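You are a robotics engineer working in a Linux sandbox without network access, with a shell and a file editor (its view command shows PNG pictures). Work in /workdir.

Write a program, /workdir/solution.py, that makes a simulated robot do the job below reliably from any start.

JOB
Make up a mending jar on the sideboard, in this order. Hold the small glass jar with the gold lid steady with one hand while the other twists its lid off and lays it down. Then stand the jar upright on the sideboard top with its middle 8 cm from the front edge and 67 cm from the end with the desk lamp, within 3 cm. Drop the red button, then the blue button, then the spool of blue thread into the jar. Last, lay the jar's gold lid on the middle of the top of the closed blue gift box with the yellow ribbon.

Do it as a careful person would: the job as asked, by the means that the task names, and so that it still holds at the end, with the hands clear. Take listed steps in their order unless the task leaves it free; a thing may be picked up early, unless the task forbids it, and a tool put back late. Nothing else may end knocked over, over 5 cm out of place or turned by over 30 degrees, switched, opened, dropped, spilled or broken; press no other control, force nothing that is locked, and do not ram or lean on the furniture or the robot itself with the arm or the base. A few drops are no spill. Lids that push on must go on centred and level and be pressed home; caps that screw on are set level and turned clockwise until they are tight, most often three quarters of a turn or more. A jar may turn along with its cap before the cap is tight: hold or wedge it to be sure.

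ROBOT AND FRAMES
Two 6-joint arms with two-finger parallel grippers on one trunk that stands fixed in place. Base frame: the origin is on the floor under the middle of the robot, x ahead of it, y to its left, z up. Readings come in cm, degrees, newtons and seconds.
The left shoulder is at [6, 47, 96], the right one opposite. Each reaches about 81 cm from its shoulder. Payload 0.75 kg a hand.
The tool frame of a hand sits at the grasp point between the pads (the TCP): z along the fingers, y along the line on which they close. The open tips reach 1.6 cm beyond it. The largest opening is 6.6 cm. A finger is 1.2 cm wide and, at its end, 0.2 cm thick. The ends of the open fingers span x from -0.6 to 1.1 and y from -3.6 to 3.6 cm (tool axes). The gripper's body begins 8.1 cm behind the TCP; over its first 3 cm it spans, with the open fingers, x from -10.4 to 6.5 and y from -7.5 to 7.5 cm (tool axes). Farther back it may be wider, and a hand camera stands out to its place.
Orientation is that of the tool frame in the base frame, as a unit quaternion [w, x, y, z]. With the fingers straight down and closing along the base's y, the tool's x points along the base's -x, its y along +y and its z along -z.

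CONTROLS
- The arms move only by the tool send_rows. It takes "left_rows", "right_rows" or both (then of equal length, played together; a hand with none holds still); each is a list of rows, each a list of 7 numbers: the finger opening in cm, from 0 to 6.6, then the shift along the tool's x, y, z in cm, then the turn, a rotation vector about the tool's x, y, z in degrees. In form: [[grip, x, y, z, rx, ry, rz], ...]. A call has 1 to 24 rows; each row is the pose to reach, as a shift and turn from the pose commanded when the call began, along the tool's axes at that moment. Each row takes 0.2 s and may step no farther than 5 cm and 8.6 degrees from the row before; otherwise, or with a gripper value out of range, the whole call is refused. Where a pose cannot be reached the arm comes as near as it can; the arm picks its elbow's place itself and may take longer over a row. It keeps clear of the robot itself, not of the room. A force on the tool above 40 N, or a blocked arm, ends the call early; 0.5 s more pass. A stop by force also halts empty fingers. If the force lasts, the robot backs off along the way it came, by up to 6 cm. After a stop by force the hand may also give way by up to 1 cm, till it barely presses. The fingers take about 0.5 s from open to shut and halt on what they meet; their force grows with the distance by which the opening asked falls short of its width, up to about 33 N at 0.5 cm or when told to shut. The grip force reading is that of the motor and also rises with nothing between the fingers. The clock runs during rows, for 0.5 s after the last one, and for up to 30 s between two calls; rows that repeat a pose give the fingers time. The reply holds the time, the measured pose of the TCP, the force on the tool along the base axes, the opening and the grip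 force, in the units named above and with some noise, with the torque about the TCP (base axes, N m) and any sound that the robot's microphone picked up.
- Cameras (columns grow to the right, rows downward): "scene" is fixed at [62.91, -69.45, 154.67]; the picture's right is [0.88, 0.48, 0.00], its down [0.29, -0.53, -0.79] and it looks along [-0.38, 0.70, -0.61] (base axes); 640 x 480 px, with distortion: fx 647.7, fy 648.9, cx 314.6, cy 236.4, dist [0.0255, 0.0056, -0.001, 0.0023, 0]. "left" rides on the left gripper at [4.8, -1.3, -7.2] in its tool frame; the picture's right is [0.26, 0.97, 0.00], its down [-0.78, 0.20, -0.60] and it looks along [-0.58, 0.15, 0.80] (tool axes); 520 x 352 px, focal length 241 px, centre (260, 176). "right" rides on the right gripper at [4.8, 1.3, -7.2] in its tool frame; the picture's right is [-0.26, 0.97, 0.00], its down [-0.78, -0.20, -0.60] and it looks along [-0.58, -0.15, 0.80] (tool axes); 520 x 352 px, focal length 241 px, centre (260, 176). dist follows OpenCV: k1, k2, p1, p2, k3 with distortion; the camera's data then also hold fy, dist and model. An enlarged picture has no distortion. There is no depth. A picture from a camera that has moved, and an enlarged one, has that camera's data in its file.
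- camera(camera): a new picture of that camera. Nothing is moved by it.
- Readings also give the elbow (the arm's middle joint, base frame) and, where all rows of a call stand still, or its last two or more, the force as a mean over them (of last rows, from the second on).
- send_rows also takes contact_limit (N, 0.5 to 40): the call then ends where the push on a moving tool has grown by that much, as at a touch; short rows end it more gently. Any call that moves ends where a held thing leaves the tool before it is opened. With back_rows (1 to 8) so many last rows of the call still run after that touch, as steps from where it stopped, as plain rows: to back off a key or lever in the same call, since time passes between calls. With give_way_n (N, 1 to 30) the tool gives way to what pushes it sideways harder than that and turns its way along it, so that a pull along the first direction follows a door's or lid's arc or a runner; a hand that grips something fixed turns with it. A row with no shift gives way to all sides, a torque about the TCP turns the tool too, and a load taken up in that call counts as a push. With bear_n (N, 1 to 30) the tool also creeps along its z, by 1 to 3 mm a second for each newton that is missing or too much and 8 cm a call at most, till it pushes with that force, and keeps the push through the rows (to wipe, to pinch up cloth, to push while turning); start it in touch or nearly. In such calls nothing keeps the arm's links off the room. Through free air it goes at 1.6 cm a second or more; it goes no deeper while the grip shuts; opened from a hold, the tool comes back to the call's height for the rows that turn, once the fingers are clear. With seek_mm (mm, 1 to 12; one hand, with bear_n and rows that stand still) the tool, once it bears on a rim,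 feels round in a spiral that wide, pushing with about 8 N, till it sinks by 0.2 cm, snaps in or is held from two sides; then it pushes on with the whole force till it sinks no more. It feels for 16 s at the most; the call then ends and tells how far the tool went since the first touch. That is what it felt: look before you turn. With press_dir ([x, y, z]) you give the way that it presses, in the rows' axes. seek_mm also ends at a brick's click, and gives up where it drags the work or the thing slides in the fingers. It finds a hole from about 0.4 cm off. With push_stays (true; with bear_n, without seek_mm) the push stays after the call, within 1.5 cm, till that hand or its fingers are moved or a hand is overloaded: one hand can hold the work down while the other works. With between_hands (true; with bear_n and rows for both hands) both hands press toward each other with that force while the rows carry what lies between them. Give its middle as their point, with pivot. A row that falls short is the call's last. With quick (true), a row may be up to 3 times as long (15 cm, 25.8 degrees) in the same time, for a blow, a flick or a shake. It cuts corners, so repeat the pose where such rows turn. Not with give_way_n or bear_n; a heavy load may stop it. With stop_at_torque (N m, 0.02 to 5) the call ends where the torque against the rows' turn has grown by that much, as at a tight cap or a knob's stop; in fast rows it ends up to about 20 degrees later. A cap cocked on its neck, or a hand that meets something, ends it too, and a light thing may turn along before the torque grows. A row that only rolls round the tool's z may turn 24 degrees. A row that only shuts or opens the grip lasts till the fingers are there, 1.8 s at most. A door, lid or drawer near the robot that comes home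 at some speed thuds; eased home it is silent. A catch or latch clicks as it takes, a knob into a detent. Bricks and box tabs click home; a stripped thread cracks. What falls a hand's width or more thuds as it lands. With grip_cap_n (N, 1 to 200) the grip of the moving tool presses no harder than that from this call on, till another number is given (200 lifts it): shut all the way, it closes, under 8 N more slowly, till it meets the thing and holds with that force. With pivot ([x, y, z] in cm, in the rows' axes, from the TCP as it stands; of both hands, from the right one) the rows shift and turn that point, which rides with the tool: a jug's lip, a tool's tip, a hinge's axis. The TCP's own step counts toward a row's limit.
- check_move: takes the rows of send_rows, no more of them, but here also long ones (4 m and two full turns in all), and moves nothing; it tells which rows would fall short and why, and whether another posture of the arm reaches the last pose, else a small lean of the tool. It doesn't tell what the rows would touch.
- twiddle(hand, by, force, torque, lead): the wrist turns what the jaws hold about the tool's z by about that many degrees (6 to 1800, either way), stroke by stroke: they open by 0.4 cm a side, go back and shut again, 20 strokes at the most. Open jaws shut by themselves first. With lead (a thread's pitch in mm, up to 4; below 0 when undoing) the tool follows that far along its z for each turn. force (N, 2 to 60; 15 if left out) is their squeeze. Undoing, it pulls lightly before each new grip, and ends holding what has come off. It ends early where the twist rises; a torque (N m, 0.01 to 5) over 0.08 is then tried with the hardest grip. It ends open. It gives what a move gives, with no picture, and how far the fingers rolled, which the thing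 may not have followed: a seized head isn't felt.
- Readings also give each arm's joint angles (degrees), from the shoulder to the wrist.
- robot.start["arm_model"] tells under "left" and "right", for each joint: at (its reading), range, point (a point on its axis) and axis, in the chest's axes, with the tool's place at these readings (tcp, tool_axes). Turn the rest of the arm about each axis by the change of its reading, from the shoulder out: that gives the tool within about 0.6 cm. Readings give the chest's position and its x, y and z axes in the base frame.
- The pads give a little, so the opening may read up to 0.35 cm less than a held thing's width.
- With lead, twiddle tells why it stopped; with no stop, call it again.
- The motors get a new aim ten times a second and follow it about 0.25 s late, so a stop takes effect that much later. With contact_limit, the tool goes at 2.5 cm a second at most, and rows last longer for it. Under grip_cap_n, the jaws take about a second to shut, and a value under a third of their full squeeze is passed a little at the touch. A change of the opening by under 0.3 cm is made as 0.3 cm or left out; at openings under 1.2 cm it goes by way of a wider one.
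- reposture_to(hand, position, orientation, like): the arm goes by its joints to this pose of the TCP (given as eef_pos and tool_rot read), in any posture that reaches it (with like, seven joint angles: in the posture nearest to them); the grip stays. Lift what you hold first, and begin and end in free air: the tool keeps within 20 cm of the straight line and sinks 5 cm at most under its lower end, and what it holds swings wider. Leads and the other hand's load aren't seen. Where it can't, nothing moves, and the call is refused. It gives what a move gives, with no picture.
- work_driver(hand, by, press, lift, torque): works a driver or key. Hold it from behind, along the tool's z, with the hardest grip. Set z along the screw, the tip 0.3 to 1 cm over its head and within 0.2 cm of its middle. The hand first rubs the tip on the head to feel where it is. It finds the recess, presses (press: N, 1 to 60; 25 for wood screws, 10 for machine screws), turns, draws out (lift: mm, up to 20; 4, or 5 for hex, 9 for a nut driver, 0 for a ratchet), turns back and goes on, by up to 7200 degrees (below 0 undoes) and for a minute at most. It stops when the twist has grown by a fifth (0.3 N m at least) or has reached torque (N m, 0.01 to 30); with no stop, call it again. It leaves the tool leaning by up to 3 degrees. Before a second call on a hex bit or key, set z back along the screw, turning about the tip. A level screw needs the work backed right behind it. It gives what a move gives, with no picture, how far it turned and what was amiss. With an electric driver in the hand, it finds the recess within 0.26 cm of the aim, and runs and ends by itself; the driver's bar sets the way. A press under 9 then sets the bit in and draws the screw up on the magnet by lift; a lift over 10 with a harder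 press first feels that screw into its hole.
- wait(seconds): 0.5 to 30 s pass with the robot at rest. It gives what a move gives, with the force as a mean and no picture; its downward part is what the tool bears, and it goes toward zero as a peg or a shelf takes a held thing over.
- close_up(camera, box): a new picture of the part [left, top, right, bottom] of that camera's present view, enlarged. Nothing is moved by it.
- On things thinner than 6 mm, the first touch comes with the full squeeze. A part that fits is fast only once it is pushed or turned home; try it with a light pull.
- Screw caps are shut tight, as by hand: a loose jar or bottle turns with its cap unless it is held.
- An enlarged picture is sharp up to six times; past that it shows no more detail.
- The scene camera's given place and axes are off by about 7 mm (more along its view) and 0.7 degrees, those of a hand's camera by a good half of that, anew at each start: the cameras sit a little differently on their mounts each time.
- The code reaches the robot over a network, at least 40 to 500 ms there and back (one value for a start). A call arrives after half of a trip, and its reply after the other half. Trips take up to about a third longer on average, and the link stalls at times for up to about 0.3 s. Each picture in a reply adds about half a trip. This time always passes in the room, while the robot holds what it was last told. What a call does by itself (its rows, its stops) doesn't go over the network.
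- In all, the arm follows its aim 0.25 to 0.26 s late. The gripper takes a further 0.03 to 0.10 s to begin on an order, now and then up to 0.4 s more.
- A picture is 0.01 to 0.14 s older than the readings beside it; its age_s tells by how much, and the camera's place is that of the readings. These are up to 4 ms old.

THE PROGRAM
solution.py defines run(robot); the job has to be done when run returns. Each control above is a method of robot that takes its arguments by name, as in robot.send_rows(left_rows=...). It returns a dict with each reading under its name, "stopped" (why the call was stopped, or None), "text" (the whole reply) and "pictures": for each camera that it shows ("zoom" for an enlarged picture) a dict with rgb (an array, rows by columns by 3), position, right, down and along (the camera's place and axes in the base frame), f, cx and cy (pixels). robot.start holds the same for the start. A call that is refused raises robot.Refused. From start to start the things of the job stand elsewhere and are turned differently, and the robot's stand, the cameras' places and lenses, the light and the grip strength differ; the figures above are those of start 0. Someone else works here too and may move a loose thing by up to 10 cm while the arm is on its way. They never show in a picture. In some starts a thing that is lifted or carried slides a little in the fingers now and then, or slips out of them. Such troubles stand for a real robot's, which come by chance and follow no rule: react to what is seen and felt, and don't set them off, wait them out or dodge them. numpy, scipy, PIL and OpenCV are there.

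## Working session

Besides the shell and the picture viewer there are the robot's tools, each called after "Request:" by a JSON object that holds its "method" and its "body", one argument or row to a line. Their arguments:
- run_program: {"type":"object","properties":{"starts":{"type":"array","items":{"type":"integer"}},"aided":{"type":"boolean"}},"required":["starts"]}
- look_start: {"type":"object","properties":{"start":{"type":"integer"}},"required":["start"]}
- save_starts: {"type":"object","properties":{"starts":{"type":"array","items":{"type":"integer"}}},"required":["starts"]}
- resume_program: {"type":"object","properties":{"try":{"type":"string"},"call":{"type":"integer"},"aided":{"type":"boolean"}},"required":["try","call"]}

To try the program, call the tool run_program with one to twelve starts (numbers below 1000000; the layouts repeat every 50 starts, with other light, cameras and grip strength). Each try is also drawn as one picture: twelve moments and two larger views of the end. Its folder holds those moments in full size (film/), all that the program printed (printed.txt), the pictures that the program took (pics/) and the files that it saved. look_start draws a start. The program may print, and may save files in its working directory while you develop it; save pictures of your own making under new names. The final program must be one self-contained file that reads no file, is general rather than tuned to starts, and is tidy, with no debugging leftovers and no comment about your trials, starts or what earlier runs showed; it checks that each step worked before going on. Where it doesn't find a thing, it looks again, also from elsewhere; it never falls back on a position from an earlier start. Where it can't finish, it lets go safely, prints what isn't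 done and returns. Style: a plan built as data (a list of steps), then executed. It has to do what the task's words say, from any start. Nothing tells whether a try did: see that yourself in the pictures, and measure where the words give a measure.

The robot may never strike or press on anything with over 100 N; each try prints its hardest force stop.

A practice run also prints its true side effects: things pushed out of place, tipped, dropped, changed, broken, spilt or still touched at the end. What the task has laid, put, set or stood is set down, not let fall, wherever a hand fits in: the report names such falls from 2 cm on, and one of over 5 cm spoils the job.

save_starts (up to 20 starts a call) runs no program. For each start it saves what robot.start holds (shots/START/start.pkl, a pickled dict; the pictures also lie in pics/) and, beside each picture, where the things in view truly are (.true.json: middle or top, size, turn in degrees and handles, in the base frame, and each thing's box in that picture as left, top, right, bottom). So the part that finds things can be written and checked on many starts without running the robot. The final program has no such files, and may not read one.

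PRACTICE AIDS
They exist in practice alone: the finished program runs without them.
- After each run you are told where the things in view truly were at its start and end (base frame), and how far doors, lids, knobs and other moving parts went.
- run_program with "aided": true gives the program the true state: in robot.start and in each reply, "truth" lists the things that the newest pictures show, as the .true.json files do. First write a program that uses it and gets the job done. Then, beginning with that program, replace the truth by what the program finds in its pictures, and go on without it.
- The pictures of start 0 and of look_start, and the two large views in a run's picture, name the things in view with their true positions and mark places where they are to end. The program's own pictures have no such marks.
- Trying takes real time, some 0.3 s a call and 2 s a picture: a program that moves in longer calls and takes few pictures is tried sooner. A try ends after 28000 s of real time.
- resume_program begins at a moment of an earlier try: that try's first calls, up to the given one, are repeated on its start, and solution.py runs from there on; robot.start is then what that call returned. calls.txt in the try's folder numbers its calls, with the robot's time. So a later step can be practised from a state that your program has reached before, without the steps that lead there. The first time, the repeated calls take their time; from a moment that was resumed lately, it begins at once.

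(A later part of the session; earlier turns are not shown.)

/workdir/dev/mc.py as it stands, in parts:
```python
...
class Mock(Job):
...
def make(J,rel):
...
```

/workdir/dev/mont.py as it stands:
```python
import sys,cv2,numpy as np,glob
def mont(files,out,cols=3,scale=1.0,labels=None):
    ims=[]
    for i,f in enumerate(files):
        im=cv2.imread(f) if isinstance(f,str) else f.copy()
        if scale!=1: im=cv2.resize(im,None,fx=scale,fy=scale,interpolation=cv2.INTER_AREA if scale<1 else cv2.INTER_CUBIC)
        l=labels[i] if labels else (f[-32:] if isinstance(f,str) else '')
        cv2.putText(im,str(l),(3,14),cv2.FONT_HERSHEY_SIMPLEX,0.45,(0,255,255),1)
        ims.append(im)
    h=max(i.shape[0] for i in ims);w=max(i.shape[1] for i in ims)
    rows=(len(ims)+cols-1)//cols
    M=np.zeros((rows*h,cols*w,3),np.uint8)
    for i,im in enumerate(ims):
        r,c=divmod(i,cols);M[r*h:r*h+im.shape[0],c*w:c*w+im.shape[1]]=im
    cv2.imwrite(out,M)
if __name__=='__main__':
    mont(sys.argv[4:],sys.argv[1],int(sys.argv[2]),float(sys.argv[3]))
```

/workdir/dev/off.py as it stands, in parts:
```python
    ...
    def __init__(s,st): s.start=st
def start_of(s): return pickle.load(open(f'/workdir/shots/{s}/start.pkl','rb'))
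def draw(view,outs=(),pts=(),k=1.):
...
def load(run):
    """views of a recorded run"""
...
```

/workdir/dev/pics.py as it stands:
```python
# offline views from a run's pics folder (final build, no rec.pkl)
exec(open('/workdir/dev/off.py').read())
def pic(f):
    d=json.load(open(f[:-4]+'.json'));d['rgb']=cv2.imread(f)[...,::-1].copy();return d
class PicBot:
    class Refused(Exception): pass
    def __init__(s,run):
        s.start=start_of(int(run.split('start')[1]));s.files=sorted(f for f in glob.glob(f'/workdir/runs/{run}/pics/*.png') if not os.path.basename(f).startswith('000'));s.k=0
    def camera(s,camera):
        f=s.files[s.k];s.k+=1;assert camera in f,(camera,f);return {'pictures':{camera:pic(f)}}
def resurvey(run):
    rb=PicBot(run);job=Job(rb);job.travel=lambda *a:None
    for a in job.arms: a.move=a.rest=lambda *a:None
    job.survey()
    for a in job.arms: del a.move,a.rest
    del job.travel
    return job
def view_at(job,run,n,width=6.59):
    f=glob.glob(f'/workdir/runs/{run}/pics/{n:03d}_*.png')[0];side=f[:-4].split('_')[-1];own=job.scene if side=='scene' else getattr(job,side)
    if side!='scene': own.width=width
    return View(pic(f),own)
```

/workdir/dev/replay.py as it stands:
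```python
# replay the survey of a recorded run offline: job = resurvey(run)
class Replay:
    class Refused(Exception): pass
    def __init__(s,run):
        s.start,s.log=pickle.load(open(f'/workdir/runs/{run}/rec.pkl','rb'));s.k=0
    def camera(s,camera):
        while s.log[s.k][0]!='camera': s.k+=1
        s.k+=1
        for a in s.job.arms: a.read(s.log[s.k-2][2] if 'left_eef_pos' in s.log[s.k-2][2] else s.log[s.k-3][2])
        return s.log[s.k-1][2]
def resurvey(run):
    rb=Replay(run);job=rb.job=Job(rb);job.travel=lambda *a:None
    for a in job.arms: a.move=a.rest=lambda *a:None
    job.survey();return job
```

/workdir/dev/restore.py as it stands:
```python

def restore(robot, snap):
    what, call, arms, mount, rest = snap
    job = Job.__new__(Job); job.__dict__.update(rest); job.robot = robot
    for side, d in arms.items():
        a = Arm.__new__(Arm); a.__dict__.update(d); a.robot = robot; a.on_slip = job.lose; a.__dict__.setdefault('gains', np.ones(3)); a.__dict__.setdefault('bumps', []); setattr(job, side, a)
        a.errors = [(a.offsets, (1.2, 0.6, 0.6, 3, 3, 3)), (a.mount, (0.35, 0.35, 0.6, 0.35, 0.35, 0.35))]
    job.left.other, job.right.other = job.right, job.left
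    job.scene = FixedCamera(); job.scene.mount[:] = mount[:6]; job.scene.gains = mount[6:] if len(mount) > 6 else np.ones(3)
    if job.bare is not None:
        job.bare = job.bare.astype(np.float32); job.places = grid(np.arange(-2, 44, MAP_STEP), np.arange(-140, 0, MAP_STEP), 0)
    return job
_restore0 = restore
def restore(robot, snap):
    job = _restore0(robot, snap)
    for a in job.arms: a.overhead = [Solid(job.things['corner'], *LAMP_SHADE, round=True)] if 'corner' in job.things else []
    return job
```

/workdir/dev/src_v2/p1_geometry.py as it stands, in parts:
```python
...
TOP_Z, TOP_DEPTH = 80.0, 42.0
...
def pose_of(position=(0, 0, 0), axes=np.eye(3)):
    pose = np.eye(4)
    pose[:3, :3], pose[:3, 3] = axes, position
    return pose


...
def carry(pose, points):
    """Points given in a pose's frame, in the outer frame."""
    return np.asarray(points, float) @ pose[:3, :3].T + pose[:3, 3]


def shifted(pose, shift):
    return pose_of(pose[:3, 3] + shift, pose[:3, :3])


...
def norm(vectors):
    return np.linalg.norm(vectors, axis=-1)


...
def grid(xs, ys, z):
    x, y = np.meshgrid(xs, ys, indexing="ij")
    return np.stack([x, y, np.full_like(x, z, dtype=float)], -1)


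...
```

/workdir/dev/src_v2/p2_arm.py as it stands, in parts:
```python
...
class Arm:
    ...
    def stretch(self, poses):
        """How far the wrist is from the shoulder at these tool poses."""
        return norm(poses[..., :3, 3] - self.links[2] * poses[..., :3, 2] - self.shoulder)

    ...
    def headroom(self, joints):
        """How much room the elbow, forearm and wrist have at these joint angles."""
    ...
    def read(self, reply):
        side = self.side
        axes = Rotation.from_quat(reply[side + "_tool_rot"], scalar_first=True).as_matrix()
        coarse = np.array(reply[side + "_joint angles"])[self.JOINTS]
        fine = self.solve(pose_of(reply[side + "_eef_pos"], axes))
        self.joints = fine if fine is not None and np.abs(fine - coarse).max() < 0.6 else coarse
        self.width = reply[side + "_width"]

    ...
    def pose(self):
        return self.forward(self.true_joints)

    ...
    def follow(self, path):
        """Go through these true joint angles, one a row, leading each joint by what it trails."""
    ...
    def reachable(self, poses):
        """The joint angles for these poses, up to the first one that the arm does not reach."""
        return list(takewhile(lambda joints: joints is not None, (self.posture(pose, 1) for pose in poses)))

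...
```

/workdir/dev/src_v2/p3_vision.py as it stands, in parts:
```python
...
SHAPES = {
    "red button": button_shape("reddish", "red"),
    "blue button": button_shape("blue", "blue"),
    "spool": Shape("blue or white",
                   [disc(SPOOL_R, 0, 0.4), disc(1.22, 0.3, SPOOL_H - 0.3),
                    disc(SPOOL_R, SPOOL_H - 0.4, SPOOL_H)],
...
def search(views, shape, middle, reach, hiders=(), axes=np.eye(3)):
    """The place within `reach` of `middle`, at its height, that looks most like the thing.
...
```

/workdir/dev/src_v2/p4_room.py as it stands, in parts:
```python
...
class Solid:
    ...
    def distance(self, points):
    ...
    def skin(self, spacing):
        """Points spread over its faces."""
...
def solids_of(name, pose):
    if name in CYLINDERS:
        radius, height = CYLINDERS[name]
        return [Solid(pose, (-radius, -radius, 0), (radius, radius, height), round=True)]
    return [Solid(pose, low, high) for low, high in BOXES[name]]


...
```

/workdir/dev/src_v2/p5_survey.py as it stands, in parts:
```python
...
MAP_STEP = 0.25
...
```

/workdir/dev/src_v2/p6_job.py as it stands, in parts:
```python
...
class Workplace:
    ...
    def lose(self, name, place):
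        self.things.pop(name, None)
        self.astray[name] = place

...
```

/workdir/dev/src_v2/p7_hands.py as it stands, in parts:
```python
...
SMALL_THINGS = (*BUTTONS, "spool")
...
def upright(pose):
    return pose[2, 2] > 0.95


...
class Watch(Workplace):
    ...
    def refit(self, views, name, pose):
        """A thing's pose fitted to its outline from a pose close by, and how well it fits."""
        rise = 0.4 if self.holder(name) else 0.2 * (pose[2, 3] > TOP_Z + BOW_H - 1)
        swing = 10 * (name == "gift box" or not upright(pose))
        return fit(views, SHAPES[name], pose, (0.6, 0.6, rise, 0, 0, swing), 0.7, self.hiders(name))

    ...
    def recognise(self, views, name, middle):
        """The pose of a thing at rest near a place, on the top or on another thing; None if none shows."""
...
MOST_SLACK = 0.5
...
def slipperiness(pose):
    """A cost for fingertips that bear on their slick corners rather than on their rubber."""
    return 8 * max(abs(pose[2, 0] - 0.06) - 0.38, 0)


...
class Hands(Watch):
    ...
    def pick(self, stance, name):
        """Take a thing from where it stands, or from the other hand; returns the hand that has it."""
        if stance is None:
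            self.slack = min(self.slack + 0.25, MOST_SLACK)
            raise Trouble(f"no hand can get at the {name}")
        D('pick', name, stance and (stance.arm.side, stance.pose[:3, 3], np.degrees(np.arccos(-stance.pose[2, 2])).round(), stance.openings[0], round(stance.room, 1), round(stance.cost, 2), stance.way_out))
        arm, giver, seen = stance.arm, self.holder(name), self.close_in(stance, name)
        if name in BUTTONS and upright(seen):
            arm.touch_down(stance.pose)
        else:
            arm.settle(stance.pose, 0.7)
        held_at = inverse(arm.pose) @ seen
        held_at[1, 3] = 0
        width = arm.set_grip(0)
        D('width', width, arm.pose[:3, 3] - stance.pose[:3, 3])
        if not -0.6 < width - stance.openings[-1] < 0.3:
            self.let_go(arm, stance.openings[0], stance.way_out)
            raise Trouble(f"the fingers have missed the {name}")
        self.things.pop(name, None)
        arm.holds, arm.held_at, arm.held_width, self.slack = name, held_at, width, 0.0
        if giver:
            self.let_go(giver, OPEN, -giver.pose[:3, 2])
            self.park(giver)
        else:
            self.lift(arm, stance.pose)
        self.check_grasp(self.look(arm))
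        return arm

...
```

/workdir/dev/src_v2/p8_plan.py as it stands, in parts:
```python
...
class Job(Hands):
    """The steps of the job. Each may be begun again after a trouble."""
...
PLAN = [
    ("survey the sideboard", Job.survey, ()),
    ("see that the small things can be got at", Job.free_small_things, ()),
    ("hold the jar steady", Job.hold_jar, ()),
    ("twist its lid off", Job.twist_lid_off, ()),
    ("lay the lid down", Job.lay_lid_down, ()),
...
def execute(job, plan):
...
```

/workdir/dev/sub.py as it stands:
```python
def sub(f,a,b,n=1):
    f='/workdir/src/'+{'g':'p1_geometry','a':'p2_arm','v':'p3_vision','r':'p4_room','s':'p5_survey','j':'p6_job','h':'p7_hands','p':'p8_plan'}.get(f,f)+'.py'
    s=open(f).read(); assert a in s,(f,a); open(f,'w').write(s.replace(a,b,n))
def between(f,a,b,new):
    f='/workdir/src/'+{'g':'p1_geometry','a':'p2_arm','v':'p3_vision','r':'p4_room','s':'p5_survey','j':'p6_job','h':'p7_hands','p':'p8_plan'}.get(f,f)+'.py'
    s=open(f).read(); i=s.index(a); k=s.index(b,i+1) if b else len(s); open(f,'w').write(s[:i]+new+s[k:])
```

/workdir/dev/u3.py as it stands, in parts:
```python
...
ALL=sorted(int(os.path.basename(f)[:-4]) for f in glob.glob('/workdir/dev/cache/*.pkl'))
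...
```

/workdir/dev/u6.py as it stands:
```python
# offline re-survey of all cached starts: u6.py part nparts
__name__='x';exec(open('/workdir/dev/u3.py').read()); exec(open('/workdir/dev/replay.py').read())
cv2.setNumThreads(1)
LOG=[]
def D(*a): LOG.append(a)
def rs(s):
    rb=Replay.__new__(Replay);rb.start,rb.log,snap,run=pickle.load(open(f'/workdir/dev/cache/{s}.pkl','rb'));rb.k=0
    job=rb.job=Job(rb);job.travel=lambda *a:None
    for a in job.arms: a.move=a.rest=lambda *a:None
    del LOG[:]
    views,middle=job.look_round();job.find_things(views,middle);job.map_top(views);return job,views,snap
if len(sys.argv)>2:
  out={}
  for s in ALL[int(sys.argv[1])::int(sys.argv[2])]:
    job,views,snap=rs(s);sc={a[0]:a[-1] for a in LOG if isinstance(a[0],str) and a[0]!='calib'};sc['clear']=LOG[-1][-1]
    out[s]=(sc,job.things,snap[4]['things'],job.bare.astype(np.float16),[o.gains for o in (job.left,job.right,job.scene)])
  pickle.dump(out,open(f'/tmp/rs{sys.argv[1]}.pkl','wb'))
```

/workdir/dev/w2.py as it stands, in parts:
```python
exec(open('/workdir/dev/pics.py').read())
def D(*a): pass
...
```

View /workdir/dev/m.png

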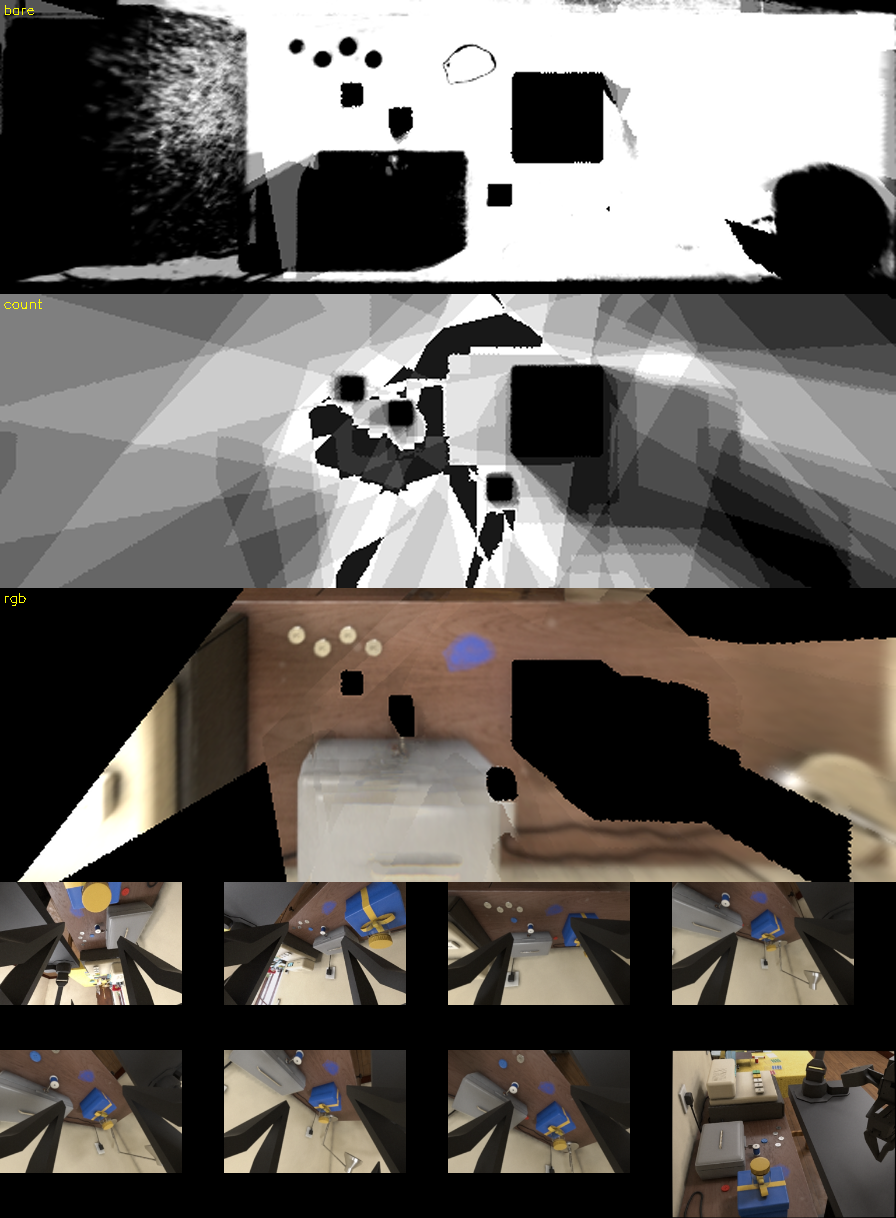

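```bash
cd /workdir; cat > dev/w3.py <<'E'
# bare maps (before the big things are found) for cached starts and final runs -> /tmp/bm{k}.pkl
import sys;K=int(sys.argv[1]);sys.argv=sys.argv[:1]
exec(open('/workdir/dev/u6.py').read())
_rs=resurvey;exec(open('/workdir/dev/pics.py').read().split('\n',2)[2])
keep={};_f=find_footprint
def find_footprint(places,bare,*a):
    keep[a[0]]=bare.astype(np.float16);return _f(places,bare,*a)
runs=sorted(os.path.basename(r) for r in glob.glob('/workdir/runs/066_*')+glob.glob('/workdir/runs/055_*'))
def start_of(s):
    st=pickle.load(open(f'/workdir/shots/{s}/start.pkl','rb'));return st
out={}
for s in (runs+ALL)[K::2]:
    try: job=resurvey(s) if isinstance(s,str) else rs(s)[0]
    except Exception as e: print(s,repr(e)[:80],flush=True);continue
    out[s]=(dict(keep),job.things,job.places if not out else None);pickle.dump(out,open(f'/tmp/bm{K}.pkl','wb'))
print('done')
E
python3 dev/mont.py dev/m.png 4 0.6 $(for n in 168 174 191 194 199 203 218 221 227 232 248 251 259 263 275 295 312 317 321 326 335 339 346 358; do ls runs/066_start714/pics/${n}_*.png; done)
```

```text
(no output)
```

Request:
{"method": "save_starts", "body": {
  "starts": [741,738,713,701,705,717,722,727,731,735,40,42,43,44,45,46,47,48,49]
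}}

```text
shots/741: start.pkl, pics/000_scene.true.json, pics/000_right.true.json, pics/000_left.true.json
shots/738: start.pkl, pics/000_scene.true.json, pics/000_right.true.json, pics/000_left.true.json
shots/713: start.pkl, pics/000_scene.true.json, pics/000_right.true.json, pics/000_left.true.json
shots/701: start.pkl, pics/000_scene.true.json, pics/000_right.true.json, pics/000_left.true.json
shots/705: start.pkl, pics/000_scene.true.json, pics/000_right.true.json, pics/000_left.true.json
shots/717: start.pkl, pics/000_scene.true.json, pics/000_right.true.json, pics/000_left.true.json
shots/722: start.pkl, pics/000_scene.true.json, pics/000_right.true.json, pics/000_left.true.json
shots/727: start.pkl, pics/000_scene.true.json, pics/000_right.true.json, pics/000_left.true.json
shots/731: start.pkl, pics/000_scene.true.json, pics/000_right.true.json, pics/000_left.true.json
shots/735: start.pkl, pics/000_scene.true.json, pics/000_right.true.json, pics/000_left.true.json
shots/40: start.pkl, pics/000_scene.true.json, pics/000_right.true.json, pics/000_left.true.json
shots/42: start.pkl, pics/000_scene.true.json, pics/000_right.true.json, pics/000_left.true.json
shots/43: start.pkl, pics/000_scene.true.json, pics/000_right.true.json, pics/000_left.true.json
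shots/44: start.pkl, pics/000_scene.true.json, pics/000_right.true.json, pics/000_left.true.json
shots/45: start.pkl, pics/000_scene.true.json, pics/000_right.true.json, pics/000_left.true.json
shots/46: start.pkl, pics/000_scene.true.json, pics/000_right.true.json, pics/000_left.true.json
shots/47: start.pkl, pics/000_scene.true.json, pics/000_right.true.json, pics/000_left.true.json
shots/48: start.pkl, pics/000_scene.true.json, pics/000_right.true.json, pics/000_left.true.json
shots/49: start.pkl, pics/000_scene.true.json, pics/000_right.true.json, pics/000_left.true.json
```

```bash
cd /workdir; (OMP_NUM_THREADS=1 nohup python3 dev/w3.py 0 > /tmp/w30.log 2>&1; OMP_NUM_THREADS=1 nohup python3 dev/w3.py 1 > /tmp/w31.log 2>&1) > /dev/null 2>&1 &
```

```text
(no output)
```

View /workdir/dev/m.png

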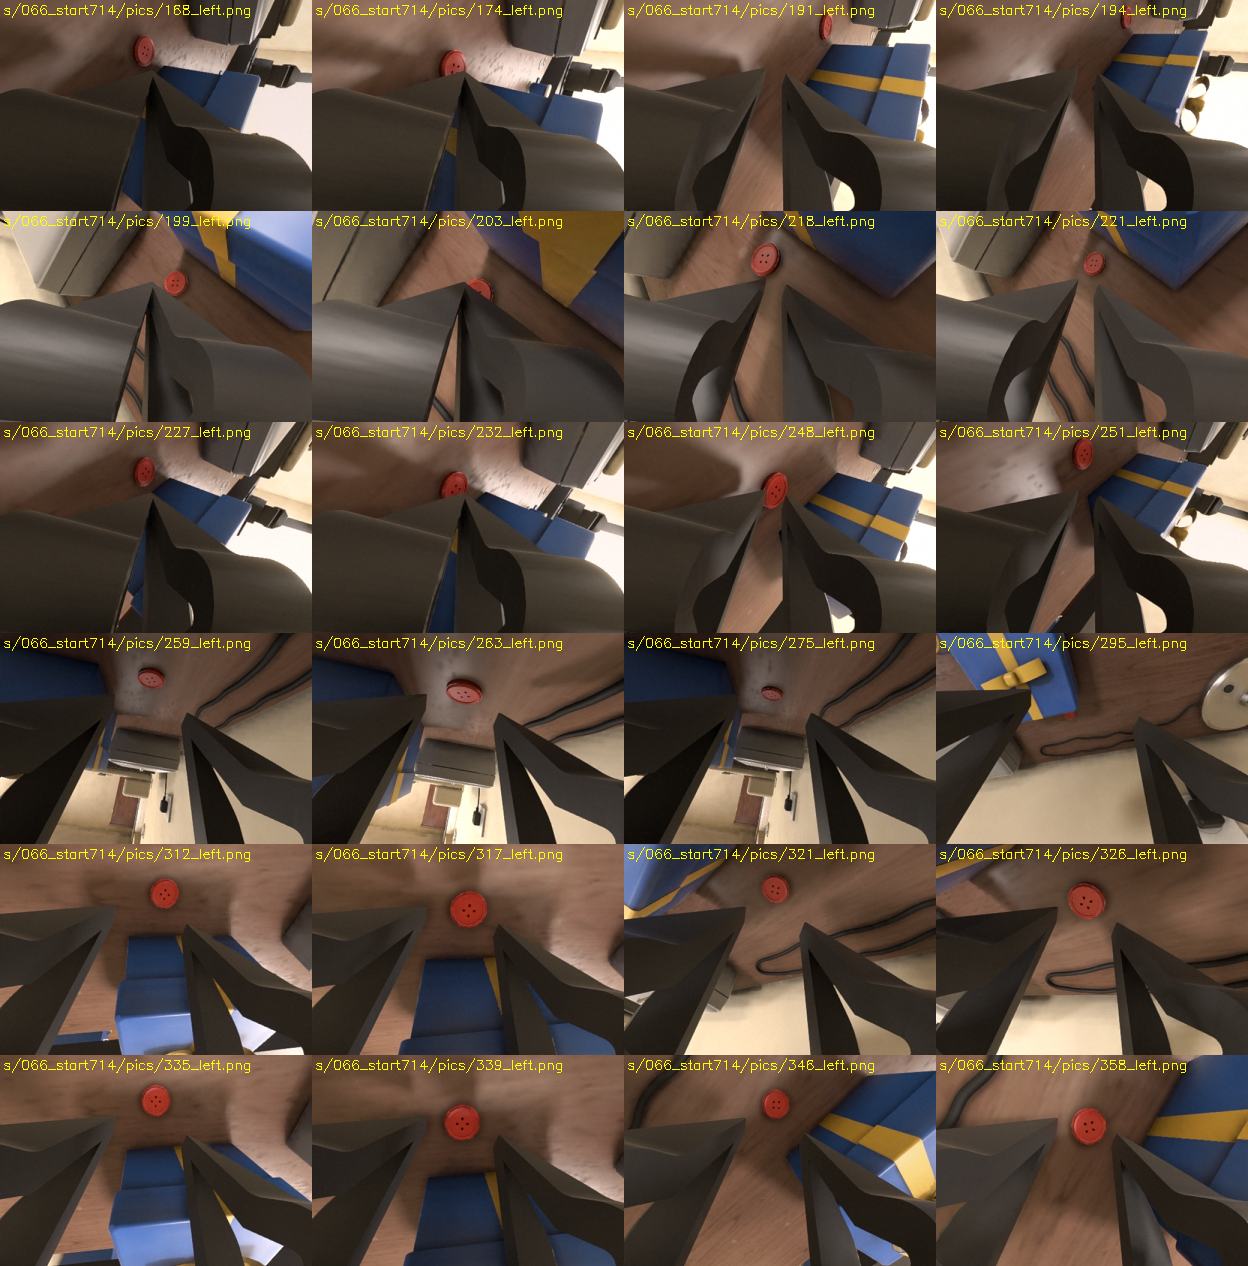

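```bash
cd /workdir; cat > dev/w4.py <<'E'
exec(open('/workdir/dev/pics.py').read())
_D=D
def D(*a): pass
run='066_start714';job=resurvey(run)
pickle.dump((job.things,[(a.offsets,a.mount) for a in job.arms]),open('/tmp/j714.pkl','wb'))
for n,p in job.things.items(): print(n,p[:3,3])
print(job.left.limits, job.left.offsets, job.left.shoulder)
job.things.pop('closed jar');job.things['jar']=pose_of((37,-1.2,80));job.things['lid']=pose_of((42.7,-25.1,80))
for n,w in ((168,0),(174,0),(191,1.2),(194,1.2),(199,0),(203,0),(218,1.2),(221,1.2),(227,0),(232,0),(248,1.2),(251,1.2),(259,4.4),(263,4.4),(275,4.4),(312,4.4),(317,4.4),(321,4.4),(326,4.4),(335,4.4),(339,4.4),(346,4.4),(350,4.4),(354,4.4),(358,4.4)):
    v=view_at(job,run,n,w);t=v.tool
    pl,sc=search([v],SHAPES['red button'],np.array([55,13,80.]),13);p,s=job.refit([v],'red button',pose_of(pl))
    print(n,t[:3,3],'z',t[:3,2],'xz',round(t[2,0],2),'J',np.round(v.joints+job.left.offsets),'st',round(job.left.stretch(t),1),'H',round(job.left.headroom(v.joints+job.left.offsets),1),'btn',p[:2,3],round(s,2))
D=_D
job.lose('red button',np.array([56,17,80.]))
views=[view_at(job,run,n) for n in (292,282,285,289,295,298,304)]
for k in (4,7): print(job.recognise(views[:k],'red button',np.array([56,17,80.])))
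E
python3 dev/w4.py; cat /tmp/w30.log
```

```text
gift box [45.34 12.84 80.  ]
closed jar [45.4  12.87 92.2 ]
red button [55.18  8.48 80.  ]
spool [36.12 -8.21 80.  ]
blue button [ 31.78 -14.3   80.  ]
corner [29.6  65.62 80.  ]
cash box [ 58.15 -13.22  80.  ]
till [ 44.57 -52.27  80.  ]
[[-175. -104.    2. -175.    8. -175.]
 [ 175.   70.  178.  175.  126.  175.]] [ 1.58  1.05 -0.98 -3.47 -0.91 -1.18] [ 6.01 46.99 96.  ]
168 [56.99 14.45 85.19] z [-0.25 -0.77 -0.59] xz 0.29 J [ 17.  63.  42.  54.  82. 147.] st 58.5 H 3.8 btn [55.57  9.03] 0.8
174 [56.32 11.54 83.01] z [-0.24 -0.77 -0.6 ] xz 0.3 J [ 20.  66.  40.  55.  79. 147.] st 58.7 H 5.4 btn [55.59  9.02] 0.5
191 [58.21 21.49 82.21] z [-0.24 -0.78 -0.58] xz 0.3 J [ 10.  64.  46.  54.  84. 138.] st 57.8 H 0.5 btn [55.76  9.47] 0.82
194 [58.98 25.44 85.61] z [-0.23 -0.78 -0.59] xz 0.31 J [  6.  60.  46.  53.  89. 139.] st 57.9 H -1.0 btn [55.68  9.3 ] 1.0
199 [57.12 12.89 88.73] z [-0.21 -0.73 -0.64] xz 0.45 J [19. 60. 38. 50. 82. 32.] st 58.9 H 4.9 btn [55.43  8.72] 0.71
203 [55.94 10.35 83.83] z [-0.22 -0.73 -0.64] xz 0.47 J [22. 64. 40. 52. 77. 30.] st 58.7 H 6.1 btn [53.78  8.88] 0.02
218 [56.41 15.87 82.82] z [-0.24 -0.74 -0.63] xz 0.49 J [16. 61. 48. 52. 79. 23.] st 57.6 H 3.5 btn [54.85 10.93] 0.78
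221 [57.28 18.04 87.81] z [-0.24 -0.74 -0.63] xz 0.49 J [14. 58. 45. 51. 85. 26.] st 58.0 H 2.7 btn [54.91 10.74] 0.92
227 [56.96 16.29 86.11] z [-0.26 -0.71 -0.65] xz 0.11 J [ 16.  61.  41.  49.  85. 161.] st 58.6 H 3.5 btn [55.03 10.91] 0.89
232 [55.97 13.28 83.21] z [-0.26 -0.71 -0.65] xz 0.11 J [ 19.  64.  41.  50.  81. 160.] st 58.6 H 5.0 btn [55.07 10.94] 0.56
248 [58.44 22.05 82.47] z [-0.27 -0.72 -0.64] xz 0.11 J [ 10.  66.  39.  49.  88. 154.] st 58.8 H 0.9 btn [57.61 19.49] 0.58
251 [58.19 26.08 86.4 ] z [-0.27 -0.72 -0.64] xz 0.11 J [  6.  59.  45.  48.  91. 152.] st 57.9 H -0.7 btn [57.38 19.45] 0.94
259 [57.76 24.42 86.92] z [-0.06 -0.64 -0.77] xz -0.64 J [ 10.  46.  65.  43.  71. -99.] st 54.1 H 0.1 btn [57.14 19.51] 0.88
263 [57.3  21.44 83.58] z [-0.06 -0.64 -0.76] xz -0.65 J [  14.   49.   65.   44.   66. -100.] st 54.0 H 1.9 btn [57.09 19.6 ] 0.81
275 [57.59 24.54 87.22] z [-0.05 -0.64 -0.76] xz -0.65 J [  10.   45.   66.   43.   71. -100.] st 53.9 H 0.0 btn [56.83 16.14] 0.94
312 [56.53 17.85 87.94] z [ 0.   -0.12 -0.99] xz 0.03 J [  28.   52.   43.    6.   83. -165.] st 58.4 H 8.9 btn [56.81 15.67] 1.0
317 [56.55 16.63 83.98] z [ 0.01 -0.13 -0.99] xz 0.04 J [  29.   54.   45.    6.   77. -164.] st 58.0 H 9.3 btn [56.83 15.67] 0.95
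321 [57.35 17.78 88.45] z [-0.02 -0.28 -0.96] xz -0.2 J [ 24.  51.  44.  16.  80. -29.] st 58.1 H 7.2 btn [56.75 15.63] 0.94
326 [57.24 16.44 84.15] z [ 0.04 -0.28 -0.96] xz -0.21 J [ 26.  51.  52.  15.  68. -18.] st 56.7 H 8.1 btn [56.74 15.64] 0.73
335 [55.85 16.86 88.15] z [ 0.05 -0.1  -0.99] xz 0.08 J [  30.   49.   48.    4.   78. -167.] st 57.5 H 9.7 btn [56.82 15.6 ] 0.96
339 [56.64 16.06 84.29] z [ 0.06 -0.11 -0.99] xz 0.09 J [  30.   53.   47.    4.   74. -166.] st 57.7 H 9.8 btn [56.83 15.6 ] 0.93
346 [57.28 18.07 88.4 ] z [-0.05 -0.28 -0.96] xz 0.21 J [ 24.  52.  42.  16.  82. 144.] st 58.5 H 7.1 btn [56.84 15.6 ] 0.9
350 [57.11 16.81 84.03] z [-0.11 -0.26 -0.96] xz 0.2 J [ 25.  60.  35.  16.  84. 136.] st 59.3 H 7.6 btn [56.89 15.58] 0.97
354 [58.08 19.4  86.99] z [-0.13 -0.46 -0.88] xz 0.45 J [ 19.  55.  42.  29.  82. 110.] st 58.4 H 4.7 btn [56.88 15.67] 0.96
358 [57.3  17.48 83.8 ] z [-0.03 -0.48 -0.88] xz 0.45 J [ 21.  51.  57.  30.  66. 118.] st 55.8 H 5.6 btn [56.85 15.7 ] 0.9
  level red button [56.81 15.56 80.  ] [0. 0. 1.] [1. 0. 0. 0.]
  leaning red button [56.79 15.56 80.  ] [0.07 0.07 1.  ] [1. 0. 0. 0.]
recognise red button [56.81 15.56 80.  ] [0. 0. 1.] [1. 0. 0. 0.] 
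[[ 1.    0.    0.   56.81]
 [ 0.    1.    0.   15.56]
 [ 0.    0.    1.   80.  ]
 [ 0.    0.    0.    1.  ]]
  level red button [56.66 15.53 80.  ] [0. 0. 1.] [0.79 0.   0.   0.   0.63 0.52 0.  ]
  leaning red button [56.76 15.55 80.07] [0.34 0.07 0.94] [1.   0.   0.   0.   0.72 0.76 0.  ]
recognise red button [56.76 15.55 80.07] [0.34 0.07 0.94] [1.   0.   0.   0.   0.72 0.76 0.  ] 
[[ 0.94  0.03  0.34 56.76]
 [-0.05  1.    0.07 15.55]
 [-0.34 -0.08  0.94 80.07]
 [ 0.    0.    0.    1.  ]]
```

```bash
cd /workdir; cat /tmp/w30.log /tmp/w31.log; ls -la /tmp/bm*.pkl; cat dev/sub.py; grep -n "leaning" -B3 -A6 src/p7_hands.py | sed -n 1,40p; grep -n "def wipe" -A20 src/p2_arm.py; grep -n "def map_top" -A26 src/p6_job.py; python3 - <<'E'
import pickle
for k in (0,1):
    try: print(len(pickle.load(open(f'/tmp/bm{k}.pkl','rb'))))
    except Exception as e: print(e)
E
```

```text
-rw-r--r-- 1 agent agent 6609057 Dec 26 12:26 /tmp/bm0.pkl
def sub(f,a,b,n=1):
    f='/workdir/src/'+{'g':'p1_geometry','a':'p2_arm','v':'p3_vision','r':'p4_room','s':'p5_survey','j':'p6_job','h':'p7_hands','p':'p8_plan'}.get(f,f)+'.py'
    s=open(f).read(); assert a in s,(f,a); open(f,'w').write(s.replace(a,b,n))
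def between(f,a,b,new):
    f='/workdir/src/'+{'g':'p1_geometry','a':'p2_arm','v':'p3_vision','r':'p4_room','s':'p5_survey','j':'p6_job','h':'p7_hands','p':'p8_plan'}.get(f,f)+'.py'
    s=open(f).read(); i=s.index(a); k=s.index(b,i+1) if b else len(s); open(f,'w').write(s[:i]+new+s[k:])
182-                             key=lambda each: sum(each[0]) + 0.2 * upright(each[1]))
183-        D('  level', name, pose[:3, 3], pose[:3, 2], np.array(supports))
184-        centre = pose_of(carry(pose, shape.middle))
185:        leaning = rated(fit(views, shape, pose, (1, 1, 1, 25, 25, 25), 1.0, hiders, centre)[0])
186:        D('  leaning', name, leaning[1][:3, 3], leaning[1][:3, 2], np.array(leaning[0]))
187:        if sum(leaning[0]) > sum(supports) + 0.3:
188:            supports, pose = leaning
189-        if name == "closed jar" and not upright(pose):
190-            pose = right_way_round(views, pose)
191-        D('recognise', name, pose[:3, 3], pose[:3, 2], np.array(supports), TRUTH(name))
192-        expected = upright(pose) and norm(pose[:3, 3] - self.astray[name]) < 1.5
193-        return pose if max(supports) > SURE and (expected or sum(supports) > 0.9) else None
194-
266:    def wipe(self, shift, press=1.7):
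267-        """Press on what the hand touches and shift it, unless the hand is stopped or slides off it."""
268-        start, lead, trail = self.pose, self.aim - self.joints, self.trail
269-        nod = np.degrees(press / norm(start[:3, 3] - self.shoulder))  # counts as sag, and so is kept
270-        shares = np.linspace(0, 1, int(norm(shift) / 0.5) + 2)[1:]
271-        path = self.reachable(shifted(start, share * shift) for share in shares)
272-        with suppress(Trouble):
273-            self.follow([self.true_joints + (0, share * nod, 0, 0, 0, 0) for share in (0.3, 0.6, 1)])
274-            D('pressed', self.pose[:3, 3] - start[:3, 3], self.aim - self.joints, self.joints[1], self.pose[2, 0])
275-            while path and self.pose[2, 3] > start[2, 3] - 0.4:
276-                self.follow(path[:6])
277-                path = path[6:]
278-                D('wiped', self.pose[:3, 3] - start[:3, 3], shift)
279-        eased, self.trail = self.joints + lead, trail
280-        self.send([(self.aim + eased) / 2, eased])
281-
282-    def set_grip(self, opening):
283-        """Open or shut the fingers where the hand is; returns the opening that they reach."""
284-        self.grip = float(np.clip(opening, 0, OPEN))
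285-        self.send([self.aim] * 2)
286-        return self.width
182:    def map_top(self, views):
183-        """Find the top's corner, which parts of the top are bare, and the big things on it."""
184-        corner, clear = find_corner(views, self.things["gift box"][:3, 3])
185-        if clear < 0.1:
186-            raise Trouble("the sideboard's edges are not to be seen")
187-        hiders = [carry(pose, block(solid.low, solid.high))
188-                  for name, pose in self.things.items() for solid in solids_of(name, pose)]
189-        self.things["corner"] = corner
190-        for arm in self.arms:
191-            arm.overhead = [Solid(corner, *LAMP_SHADE, round=True)]
192-        self.places, self.bare = bare_map(views, corner, hiders)
193-        self.map_known_things()
194-        for name, size, sides in (("cash box", (16.2, 24.2), (-1, 1)), ("till", (33, 34), (1,))):
195-            place, score = find_footprint(self.places, self.bare, *size, sides)
196-            D(name, score)
197-            if score > 0.25:
198-                self.things[name] = corner @ pose_of(place)
199-                self.map_known_things()
200-        if "cash box" in self.things:
201-            self.things["cash box"], _ = fit(views, SHAPES["cash box"], self.things["cash box"],
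202-                                             (1, 1, 0, 0, 0, 2), 1.5)
203-        D({name: (pose[:3, 3], turn_of(pose)[2].round(1)) for name, pose in self.things.items()}, clear)
10
[Errno 2] No such file or directory: '/tmp/bm1.pkl'cat: /tmp/w31.log: No such file or directory
```

```bash
cd /workdir; cp -r src dev/src_v2b; pkill -f "bash -c.*w3.py 1" ; ps aux | grep w3.py | grep -v grep | awk '{print $2,$11,$12,$13,$14}'
sed -e 's#\[K::2\]#[K::2]#' dev/w3.py > dev/w3b.py; (OMP_NUM_THREADS=1 nohup python3 dev/w3b.py 1 > /tmp/w31b.log 2>&1 &) ; sleep 3; echo started
```

```text
started
```

```bash
cd /workdir; python3 - <<'E'
exec(open('dev/sub.py').read())
sub('h','''        if sum(leaning[0]) > sum(supports) + 0.3:
''','''        skin = solids_of(name, leaning[1])[0].skin(1.0)
        propped = min(solid.distance(skin).min() for solid in solids) < 0.6
        if propped and sum(leaning[0]) > sum(supports) + 0.3:
''')
sub('h','''        swing = 10 * (name == "gift box" or not upright(pose))
''','''        swing = 10 if name == "gift box" else 10 * (1 - pose[2, 2]) * (not upright(pose))
''')
between('a','''        start, lead, trail = self.pose, self.aim - self.joints, self.trail
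''','''        eased, self.trail =''','''        height, lead, trail = self.pose[2, 3], self.aim - self.joints, self.trail
        with suppress(Trouble):
            self.nod(press)
            D('pressed', self.pose[2, 3] - height, self.aim - self.joints, self.joints[1], self.pose[2, 0])
            if (sunk := height - self.pose[2, 3]) > 0.25:
                self.nod(min(sunk, 1))
            start, shares = self.pose, np.linspace(0, 1, int(norm(shift) / 0.5) + 2)[1:]
            path = self.reachable(shifted(start, share * shift) for share in shares)
            while path and self.pose[2, 3] > start[2, 3] - 0.4:
                self.follow(path[:6])
                path = path[6:]
                D('wiped', self.pose[:3, 3] - start[:3, 3], shift)
''')
sub('a','''    def wipe(self''','''    def nod(self, depth):
        """Aim the hand that much lower by the shoulder alone; it counts as sag, and so is kept."""
        angle = np.degrees(depth / norm(self.pose[:3, 3] - self.shoulder))
        self.follow([self.true_joints + (0, share * angle, 0, 0, 0, 0) for share in (0.3, 0.6, 1)])

    def wipe(self''')
E
grep -n "def wipe" -B6 -A22 src/p2_arm.py; grep -h "pressed\|wiped\|drag\|observe red" runs/065_start614/dbg.txt runs/065_start338/dbg.txt runs/065_start264/dbg.txt| cut -c1-170 | head -90
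```

```text
265-
266-    def nod(self, depth):
267-        """Aim the hand that much lower by the shoulder alone; it counts as sag, and so is kept."""
268-        angle = np.degrees(depth / norm(self.pose[:3, 3] - self.shoulder))
269-        self.follow([self.true_joints + (0, share * angle, 0, 0, 0, 0) for share in (0.3, 0.6, 1)])
270-
271:    def wipe(self, shift, press=1.7):
272-        """Press on what the hand touches and shift it, unless the hand is stopped or slides off it."""
273-        height, lead, trail = self.pose[2, 3], self.aim - self.joints, self.trail
274-        with suppress(Trouble):
275-            self.nod(press)
276-            D('pressed', self.pose[2, 3] - height, self.aim - self.joints, self.joints[1], self.pose[2, 0])
277-            if (sunk := height - self.pose[2, 3]) > 0.25:
278-                self.nod(min(sunk, 1))
279-            start, shares = self.pose, np.linspace(0, 1, int(norm(shift) / 0.5) + 2)[1:]
280-            path = self.reachable(shifted(start, share * shift) for share in shares)
281-            while path and self.pose[2, 3] > start[2, 3] - 0.4:
282-                self.follow(path[:6])
283-                path = path[6:]
284-                D('wiped', self.pose[:3, 3] - start[:3, 3], shift)
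285-        eased, self.trail = self.joints + lead, trail
286-        self.send([(self.aim + eased) / 2, eased])
287-
288-    def set_grip(self, opening):
289-        """Open or shut the fingers where the hand is; returns the opening that they reach."""
290-        self.grip = float(np.clip(opening, 0, OPEN))
291-        self.send([self.aim] * 2)
292-        return self.width
293-
drag 0.7 [ 1.99 10.74  0.  ]
pressed [-0.06  0.01 -0.4 ] [ 0.04  0.8   0.5  -0.58 -0.1  -0.21] 66.51490129232887 0.4857348862632234
drag 0.7 [3.84 9.4  0.  ]
pressed [ 0.06 -0.07 -0.05] [-0.    1.32  0.42 -1.04 -0.29 -0.11] 64.08251253337396 0.31341895457706614
wiped [ 0.5   1.78 -0.05] [2.69 6.58 0.  ]
wiped [ 2.16  5.28 -0.1 ] [2.69 6.58 0.  ]
wiped [ 2.66  6.75 -0.09] [2.69 6.58 0.  ]
drag 1 [ 0.07 14.9   0.  ]
pressed [-0.1  -0.01 -0.74] [-0.08  0.11  0.8  -0.58 -0.47 -0.26] 62.243896344662126 0.41937046950958284
drag 1 [0.09 9.85 0.  ]
pressed [-0.2   0.   -0.94] [-0.05  0.38  0.44 -0.26 -0.07 -0.29] 63.00654781792466 0.43285802453421285
drag 0.7 [ 3.04 11.86  0.  ]
pressed [ 0.04 -0.05 -0.37] [-0.15  0.27  1.37 -0.25 -0.58 -0.32] 63.06008247132545 -0.3259415445994179
wiped [ 0.38  2.46 -0.37] [2.13 8.3  0.  ]
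wiped [ 1.3   5.87 -0.68] [2.13 8.3  0.  ]
drag 1 [0.42 8.07 0.  ]
pressed [-0.02 -0.09 -0.19] [-0.15  1.21  0.33 -1.01 -0.11  0.06] 54.89941717114582 0.45065240425446
wiped [-0.09  2.62 -0.56] [0.42 8.07 0.  ]
drag 1 [0.66 6.24 0.  ]
pressed [ 0.04 -0.03 -0.09] [-0.14  1.39  0.44 -1.09 -0.12 -0.21] 55.988155446191776 0.4465412268961702
wiped [ 0.04  2.24 -0.04] [0.66 6.24 0.  ]
wiped [-0.03  5.12 -0.45] [0.66 6.24 0.  ]
drag 1 [2.03 6.7  0.  ]
pressed [-0.03 -0.1  -0.33] [ 0.08  0.88  0.65 -0.62 -0.31 -0.22] 60.00266002863143 -0.3111525371691496
wiped [ 0.4   2.6  -0.29] [2.03 6.7  0.  ]
wiped [ 1.76  5.68 -0.3 ] [2.03 6.7  0.  ]
wiped [ 2.1   6.9  -0.29] [2.03 6.7  0.  ]
drag 0.7 [ 2.06 10.83  0.  ]
pressed [-0.   -0.21 -0.06] [ 0.05  1.38 -0.09 -1.11 -0.14  0.04] 67.45320867437297 0.5217375766390911
wiped [ 0.16  2.18 -0.06] [1.44 7.58 0.  ]
wiped [ 1.08  6.06 -0.05] [1.44 7.58 0.  ]
wiped [ 1.41  7.8  -0.47] [1.44 7.58 0.  ]
drag 1 [1.86 2.42 0.  ]
pressed [ 0.1  -0.09 -0.05] [-0.01  1.67  0.41 -0.97 -0.37  0.02] 56.826599097935095 -0.2402629595504442
wiped [ 0.98  1.17 -0.07] [1.86 2.42 0.  ]
wiped [ 1.76  2.4  -0.05] [1.86 2.42 0.  ]
```

```bash
cd /workdir; python3 - <<'E'
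exec(open('dev/sub.py').read())
sub('h','8 * max(abs(pose[2, 0] - 0.06) - 0.38, 0)','8 * max(abs(pose[2, 0]) - 0.33, 0)')
sub('h','''        if stance is None:
            self.slack = min(''','''        if stance is None:
            if self.slack == MOST_SLACK and name in self.things:
                self.lose(name, self.things[name][:3, 3])  # so that it is looked at anew
            self.slack = min(''')
E
cat > dev/w5.py <<'E'
exec(open('/workdir/dev/off.py').read())
o={}
for k in (0,1): o.update(pickle.load(open(f'/tmp/bm{k}.pkl','rb')))
places=grid(np.arange(-2, 44, MAP_STEP), np.arange(-140, 0, MAP_STEP),0)
def ff(places, bare, depth, width, sides, part):
    rows, columns, rim = (round(size / MAP_STEP) for size in (depth, width, 1.5))
    pattern = np.zeros((rows + 2 * rim, columns + 2 * rim), np.float32)
    pattern[rim:-rim, rim:-rim] = -2.0 / (rows * columns)
    pattern[:rim, rim:-rim] = 1.0 / (rim * columns)
    r=round(part/MAP_STEP)
    for side in sides:
        pattern[rim:rim+r, slice(-rim, None) if side > 0 else slice(rim)] = 1.0 / (rim * r * len(sides))
    score = cv2.filter2D(bare, -1, pattern, borderType=cv2.BORDER_CONSTANT) / 2
    score[places[..., 0] + depth / 2 > TOP_DEPTH] = 0
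    return places[np.unravel_index(score.argmax(), score.shape)], score.max()
for part in (33,16,12):
    E=[]
    for s,(keep,things,_) in o.items():
        p,sc=ff(places,keep[33].astype(np.float32),33,34,(1,),part)
        rel=carry(things['corner'],p)-things['gift box'][:3,3]
        E.append((rel[0]-3,rel[1]+65,sc))
    E=np.array(E);S=list(o);k=np.argsort(-np.abs(E[:,1]))[:5];kx=np.argsort(-np.abs(E[:,0]))[:5]
    print(part,len(E),'median',np.median(E,0),'sd',E.std(0),'minscore',E[:,2].min().round(2),[(S[i],E[i].round(1).tolist()) for i in k],'\n   x',[(S[i],E[i].round(1).tolist()) for i in kx])
E
python3 dev/w5.py; cat /tmp/w30.log /tmp/w31b.log
```

```text
33 17 median [-3.1   0.12  0.61] sd [0.33 1.69 0.07] minscore 0.5 [('066_start705', [-2.6, 5.0, 0.5]), ('055_start46', [-2.4, 4.7, 0.6]), ('066_start717', [-3.0, 2.4, 0.6]), ('055_start44', [-3.2, 2.0, 0.6]), ('055_start43', [-2.9, 1.5, 0.6])] 
   x [('066_start727', [-3.7, -0.4, 0.6]), ('055_start49', [-3.4, -0.5, 0.5]), (60, [-3.4, 0.1, 0.5]), (62, [-3.4, -0.5, 0.7]), ('055_start47', [-3.3, -0.3, 0.6])]
16 17 median [-3.02 -0.28  0.67] sd [0.54 0.31 0.06] minscore 0.56 [('066_start741', [-3.2, -0.7, 0.7]), (62, [-3.4, -0.7, 0.7]), ('055_start47', [-3.3, -0.6, 0.6]), ('066_start705', [-2.6, -0.5, 0.6]), ('055_start49', [-3.4, -0.5, 0.6])] 
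   x [('066_start727', [-3.4, -0.2, 0.7]), ('055_start49', [-3.4, -0.5, 0.6]), (60, [-3.4, -0.4, 0.6]), (62, [-3.4, -0.7, 0.7]), ('055_start47', [-3.3, -0.6, 0.6])]
12 17 median [-3.02 -0.28  0.67] sd [0.54 0.29 0.06] minscore 0.56 [('066_start741', [-3.2, -0.7, 0.7]), (62, [-3.4, -0.7, 0.7]), ('055_start47', [-3.3, -0.6, 0.6]), ('066_start705', [-2.6, -0.5, 0.6]), ('055_start49', [-3.4, -0.5, 0.6])] 
   x [('066_start727', [-3.4, -0.2, 0.7]), ('055_start49', [-3.4, -0.5, 0.6]), (60, [-3.4, -0.4, 0.6]), (62, [-3.4, -0.7, 0.7]), ('055_start47', [-3.3, -0.6, 0.6])]
```

```bash
cd /workdir; python3 - <<'E'
exec(open('dev/sub.py').read())
sub('s','''    for side in sides:
        pattern[rim:-rim, slice(-rim, None) if side > 0 else slice(rim)] = 1.0 / (rim * rows * len(sides))
''','''    front = min(rows, round(16.2 / MAP_STEP))  # farther back, other things hide the top
    for side in sides:
        pattern[rim:rim + front, slice(-rim, None) if side > 0 else slice(rim)] = 1 / rim / front / len(sides)
''')
E
awk 'length>110' src/*.py | grep -v "D("; cat > dev/w6.py <<'E'
# mock: one small thing moved by 10 cm after the jar stands; w6.py seeds
import sys;A=sys.argv[1:];sys.argv=sys.argv[:1]
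exec(open('/workdir/dev/mc.py').read())
ATTEMPTS=4
for J,name,r in eval(A[0]):
    job=make(np.array(J,float),[np.array((-14.3,-13.4)),np.array((-3.,-22.)),np.array((-1,-16.))])
    job.things['till']=shifted(job.things['till'],(-3,0,0))
    job.things.pop('closed jar');job.things['jar']=pose_of((J[0]-8,J[1]-14,80))
    for n in SMALL_THINGS: job.things.pop(n)
    job.things[name]=pose_of((*np.add(J,r),80));t=time.time();out=io.StringIO();job.slack=0
    Mock.hunt=lambda s,n:(s.things.__setitem__(n,pose_of(s.astray.pop(n))))
    with contextlib.redirect_stdout(out): execute(job,[('drop',Job.drop_in_jar,(name,)),PLAN[9]])
    print('FAIL' if 'Not done' in out.getvalue() else 'ok',J,name,r,*job.notes,f'H{job.left.least:.1f} {time.time()-t:.0f}s',*dict.fromkeys(l[6:] for l in out.getvalue().split('\n') if l.startswith(('drop','push'))),flush=True)
E
FULL=1 timeout 500 python3 dev/w6.py "[((40,18),'blue button',(-0.7,-41.9)),((40,3),'blue button',(-0.7,-41.9)),((50,18),'blue button',(-0.7,-41.9)),((50,3),'blue button',(-0.7,-44)),((45,13),'red button',(11.4,2.7)),((45,13),'red button',(10,-4.2)),((45,13),'spool',(0,-43)),((45,13),'blue button',(6,-43))]"
```

```text
ok (40, 18) blue button (-0.7, -41.9) blue:r1.9 H9.0 4s
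ok (40, 3) blue button (-0.7, -41.9) blue:r1.4 H9.0 4s
ok (50, 18) blue button (-0.7, -41.9) blue:r1.8 H9.0 2s
ok (50, 3) blue button (-0.7, -44) blue:r1.9 H9.0 3s
ok (45, 13) red button (11.4, 2.7) red :l0.7 H1.8 70s
ok (45, 13) red button (10, -4.2) DRAG:l0.6[1.9, 9.9] red :l1.7 H0.9 29s
ok (45, 13) spool (0, -43) spoo:r1.7 H9.0 3s
ok (45, 13) blue button (6, -43) blue:r0.6 H9.0 4s
```

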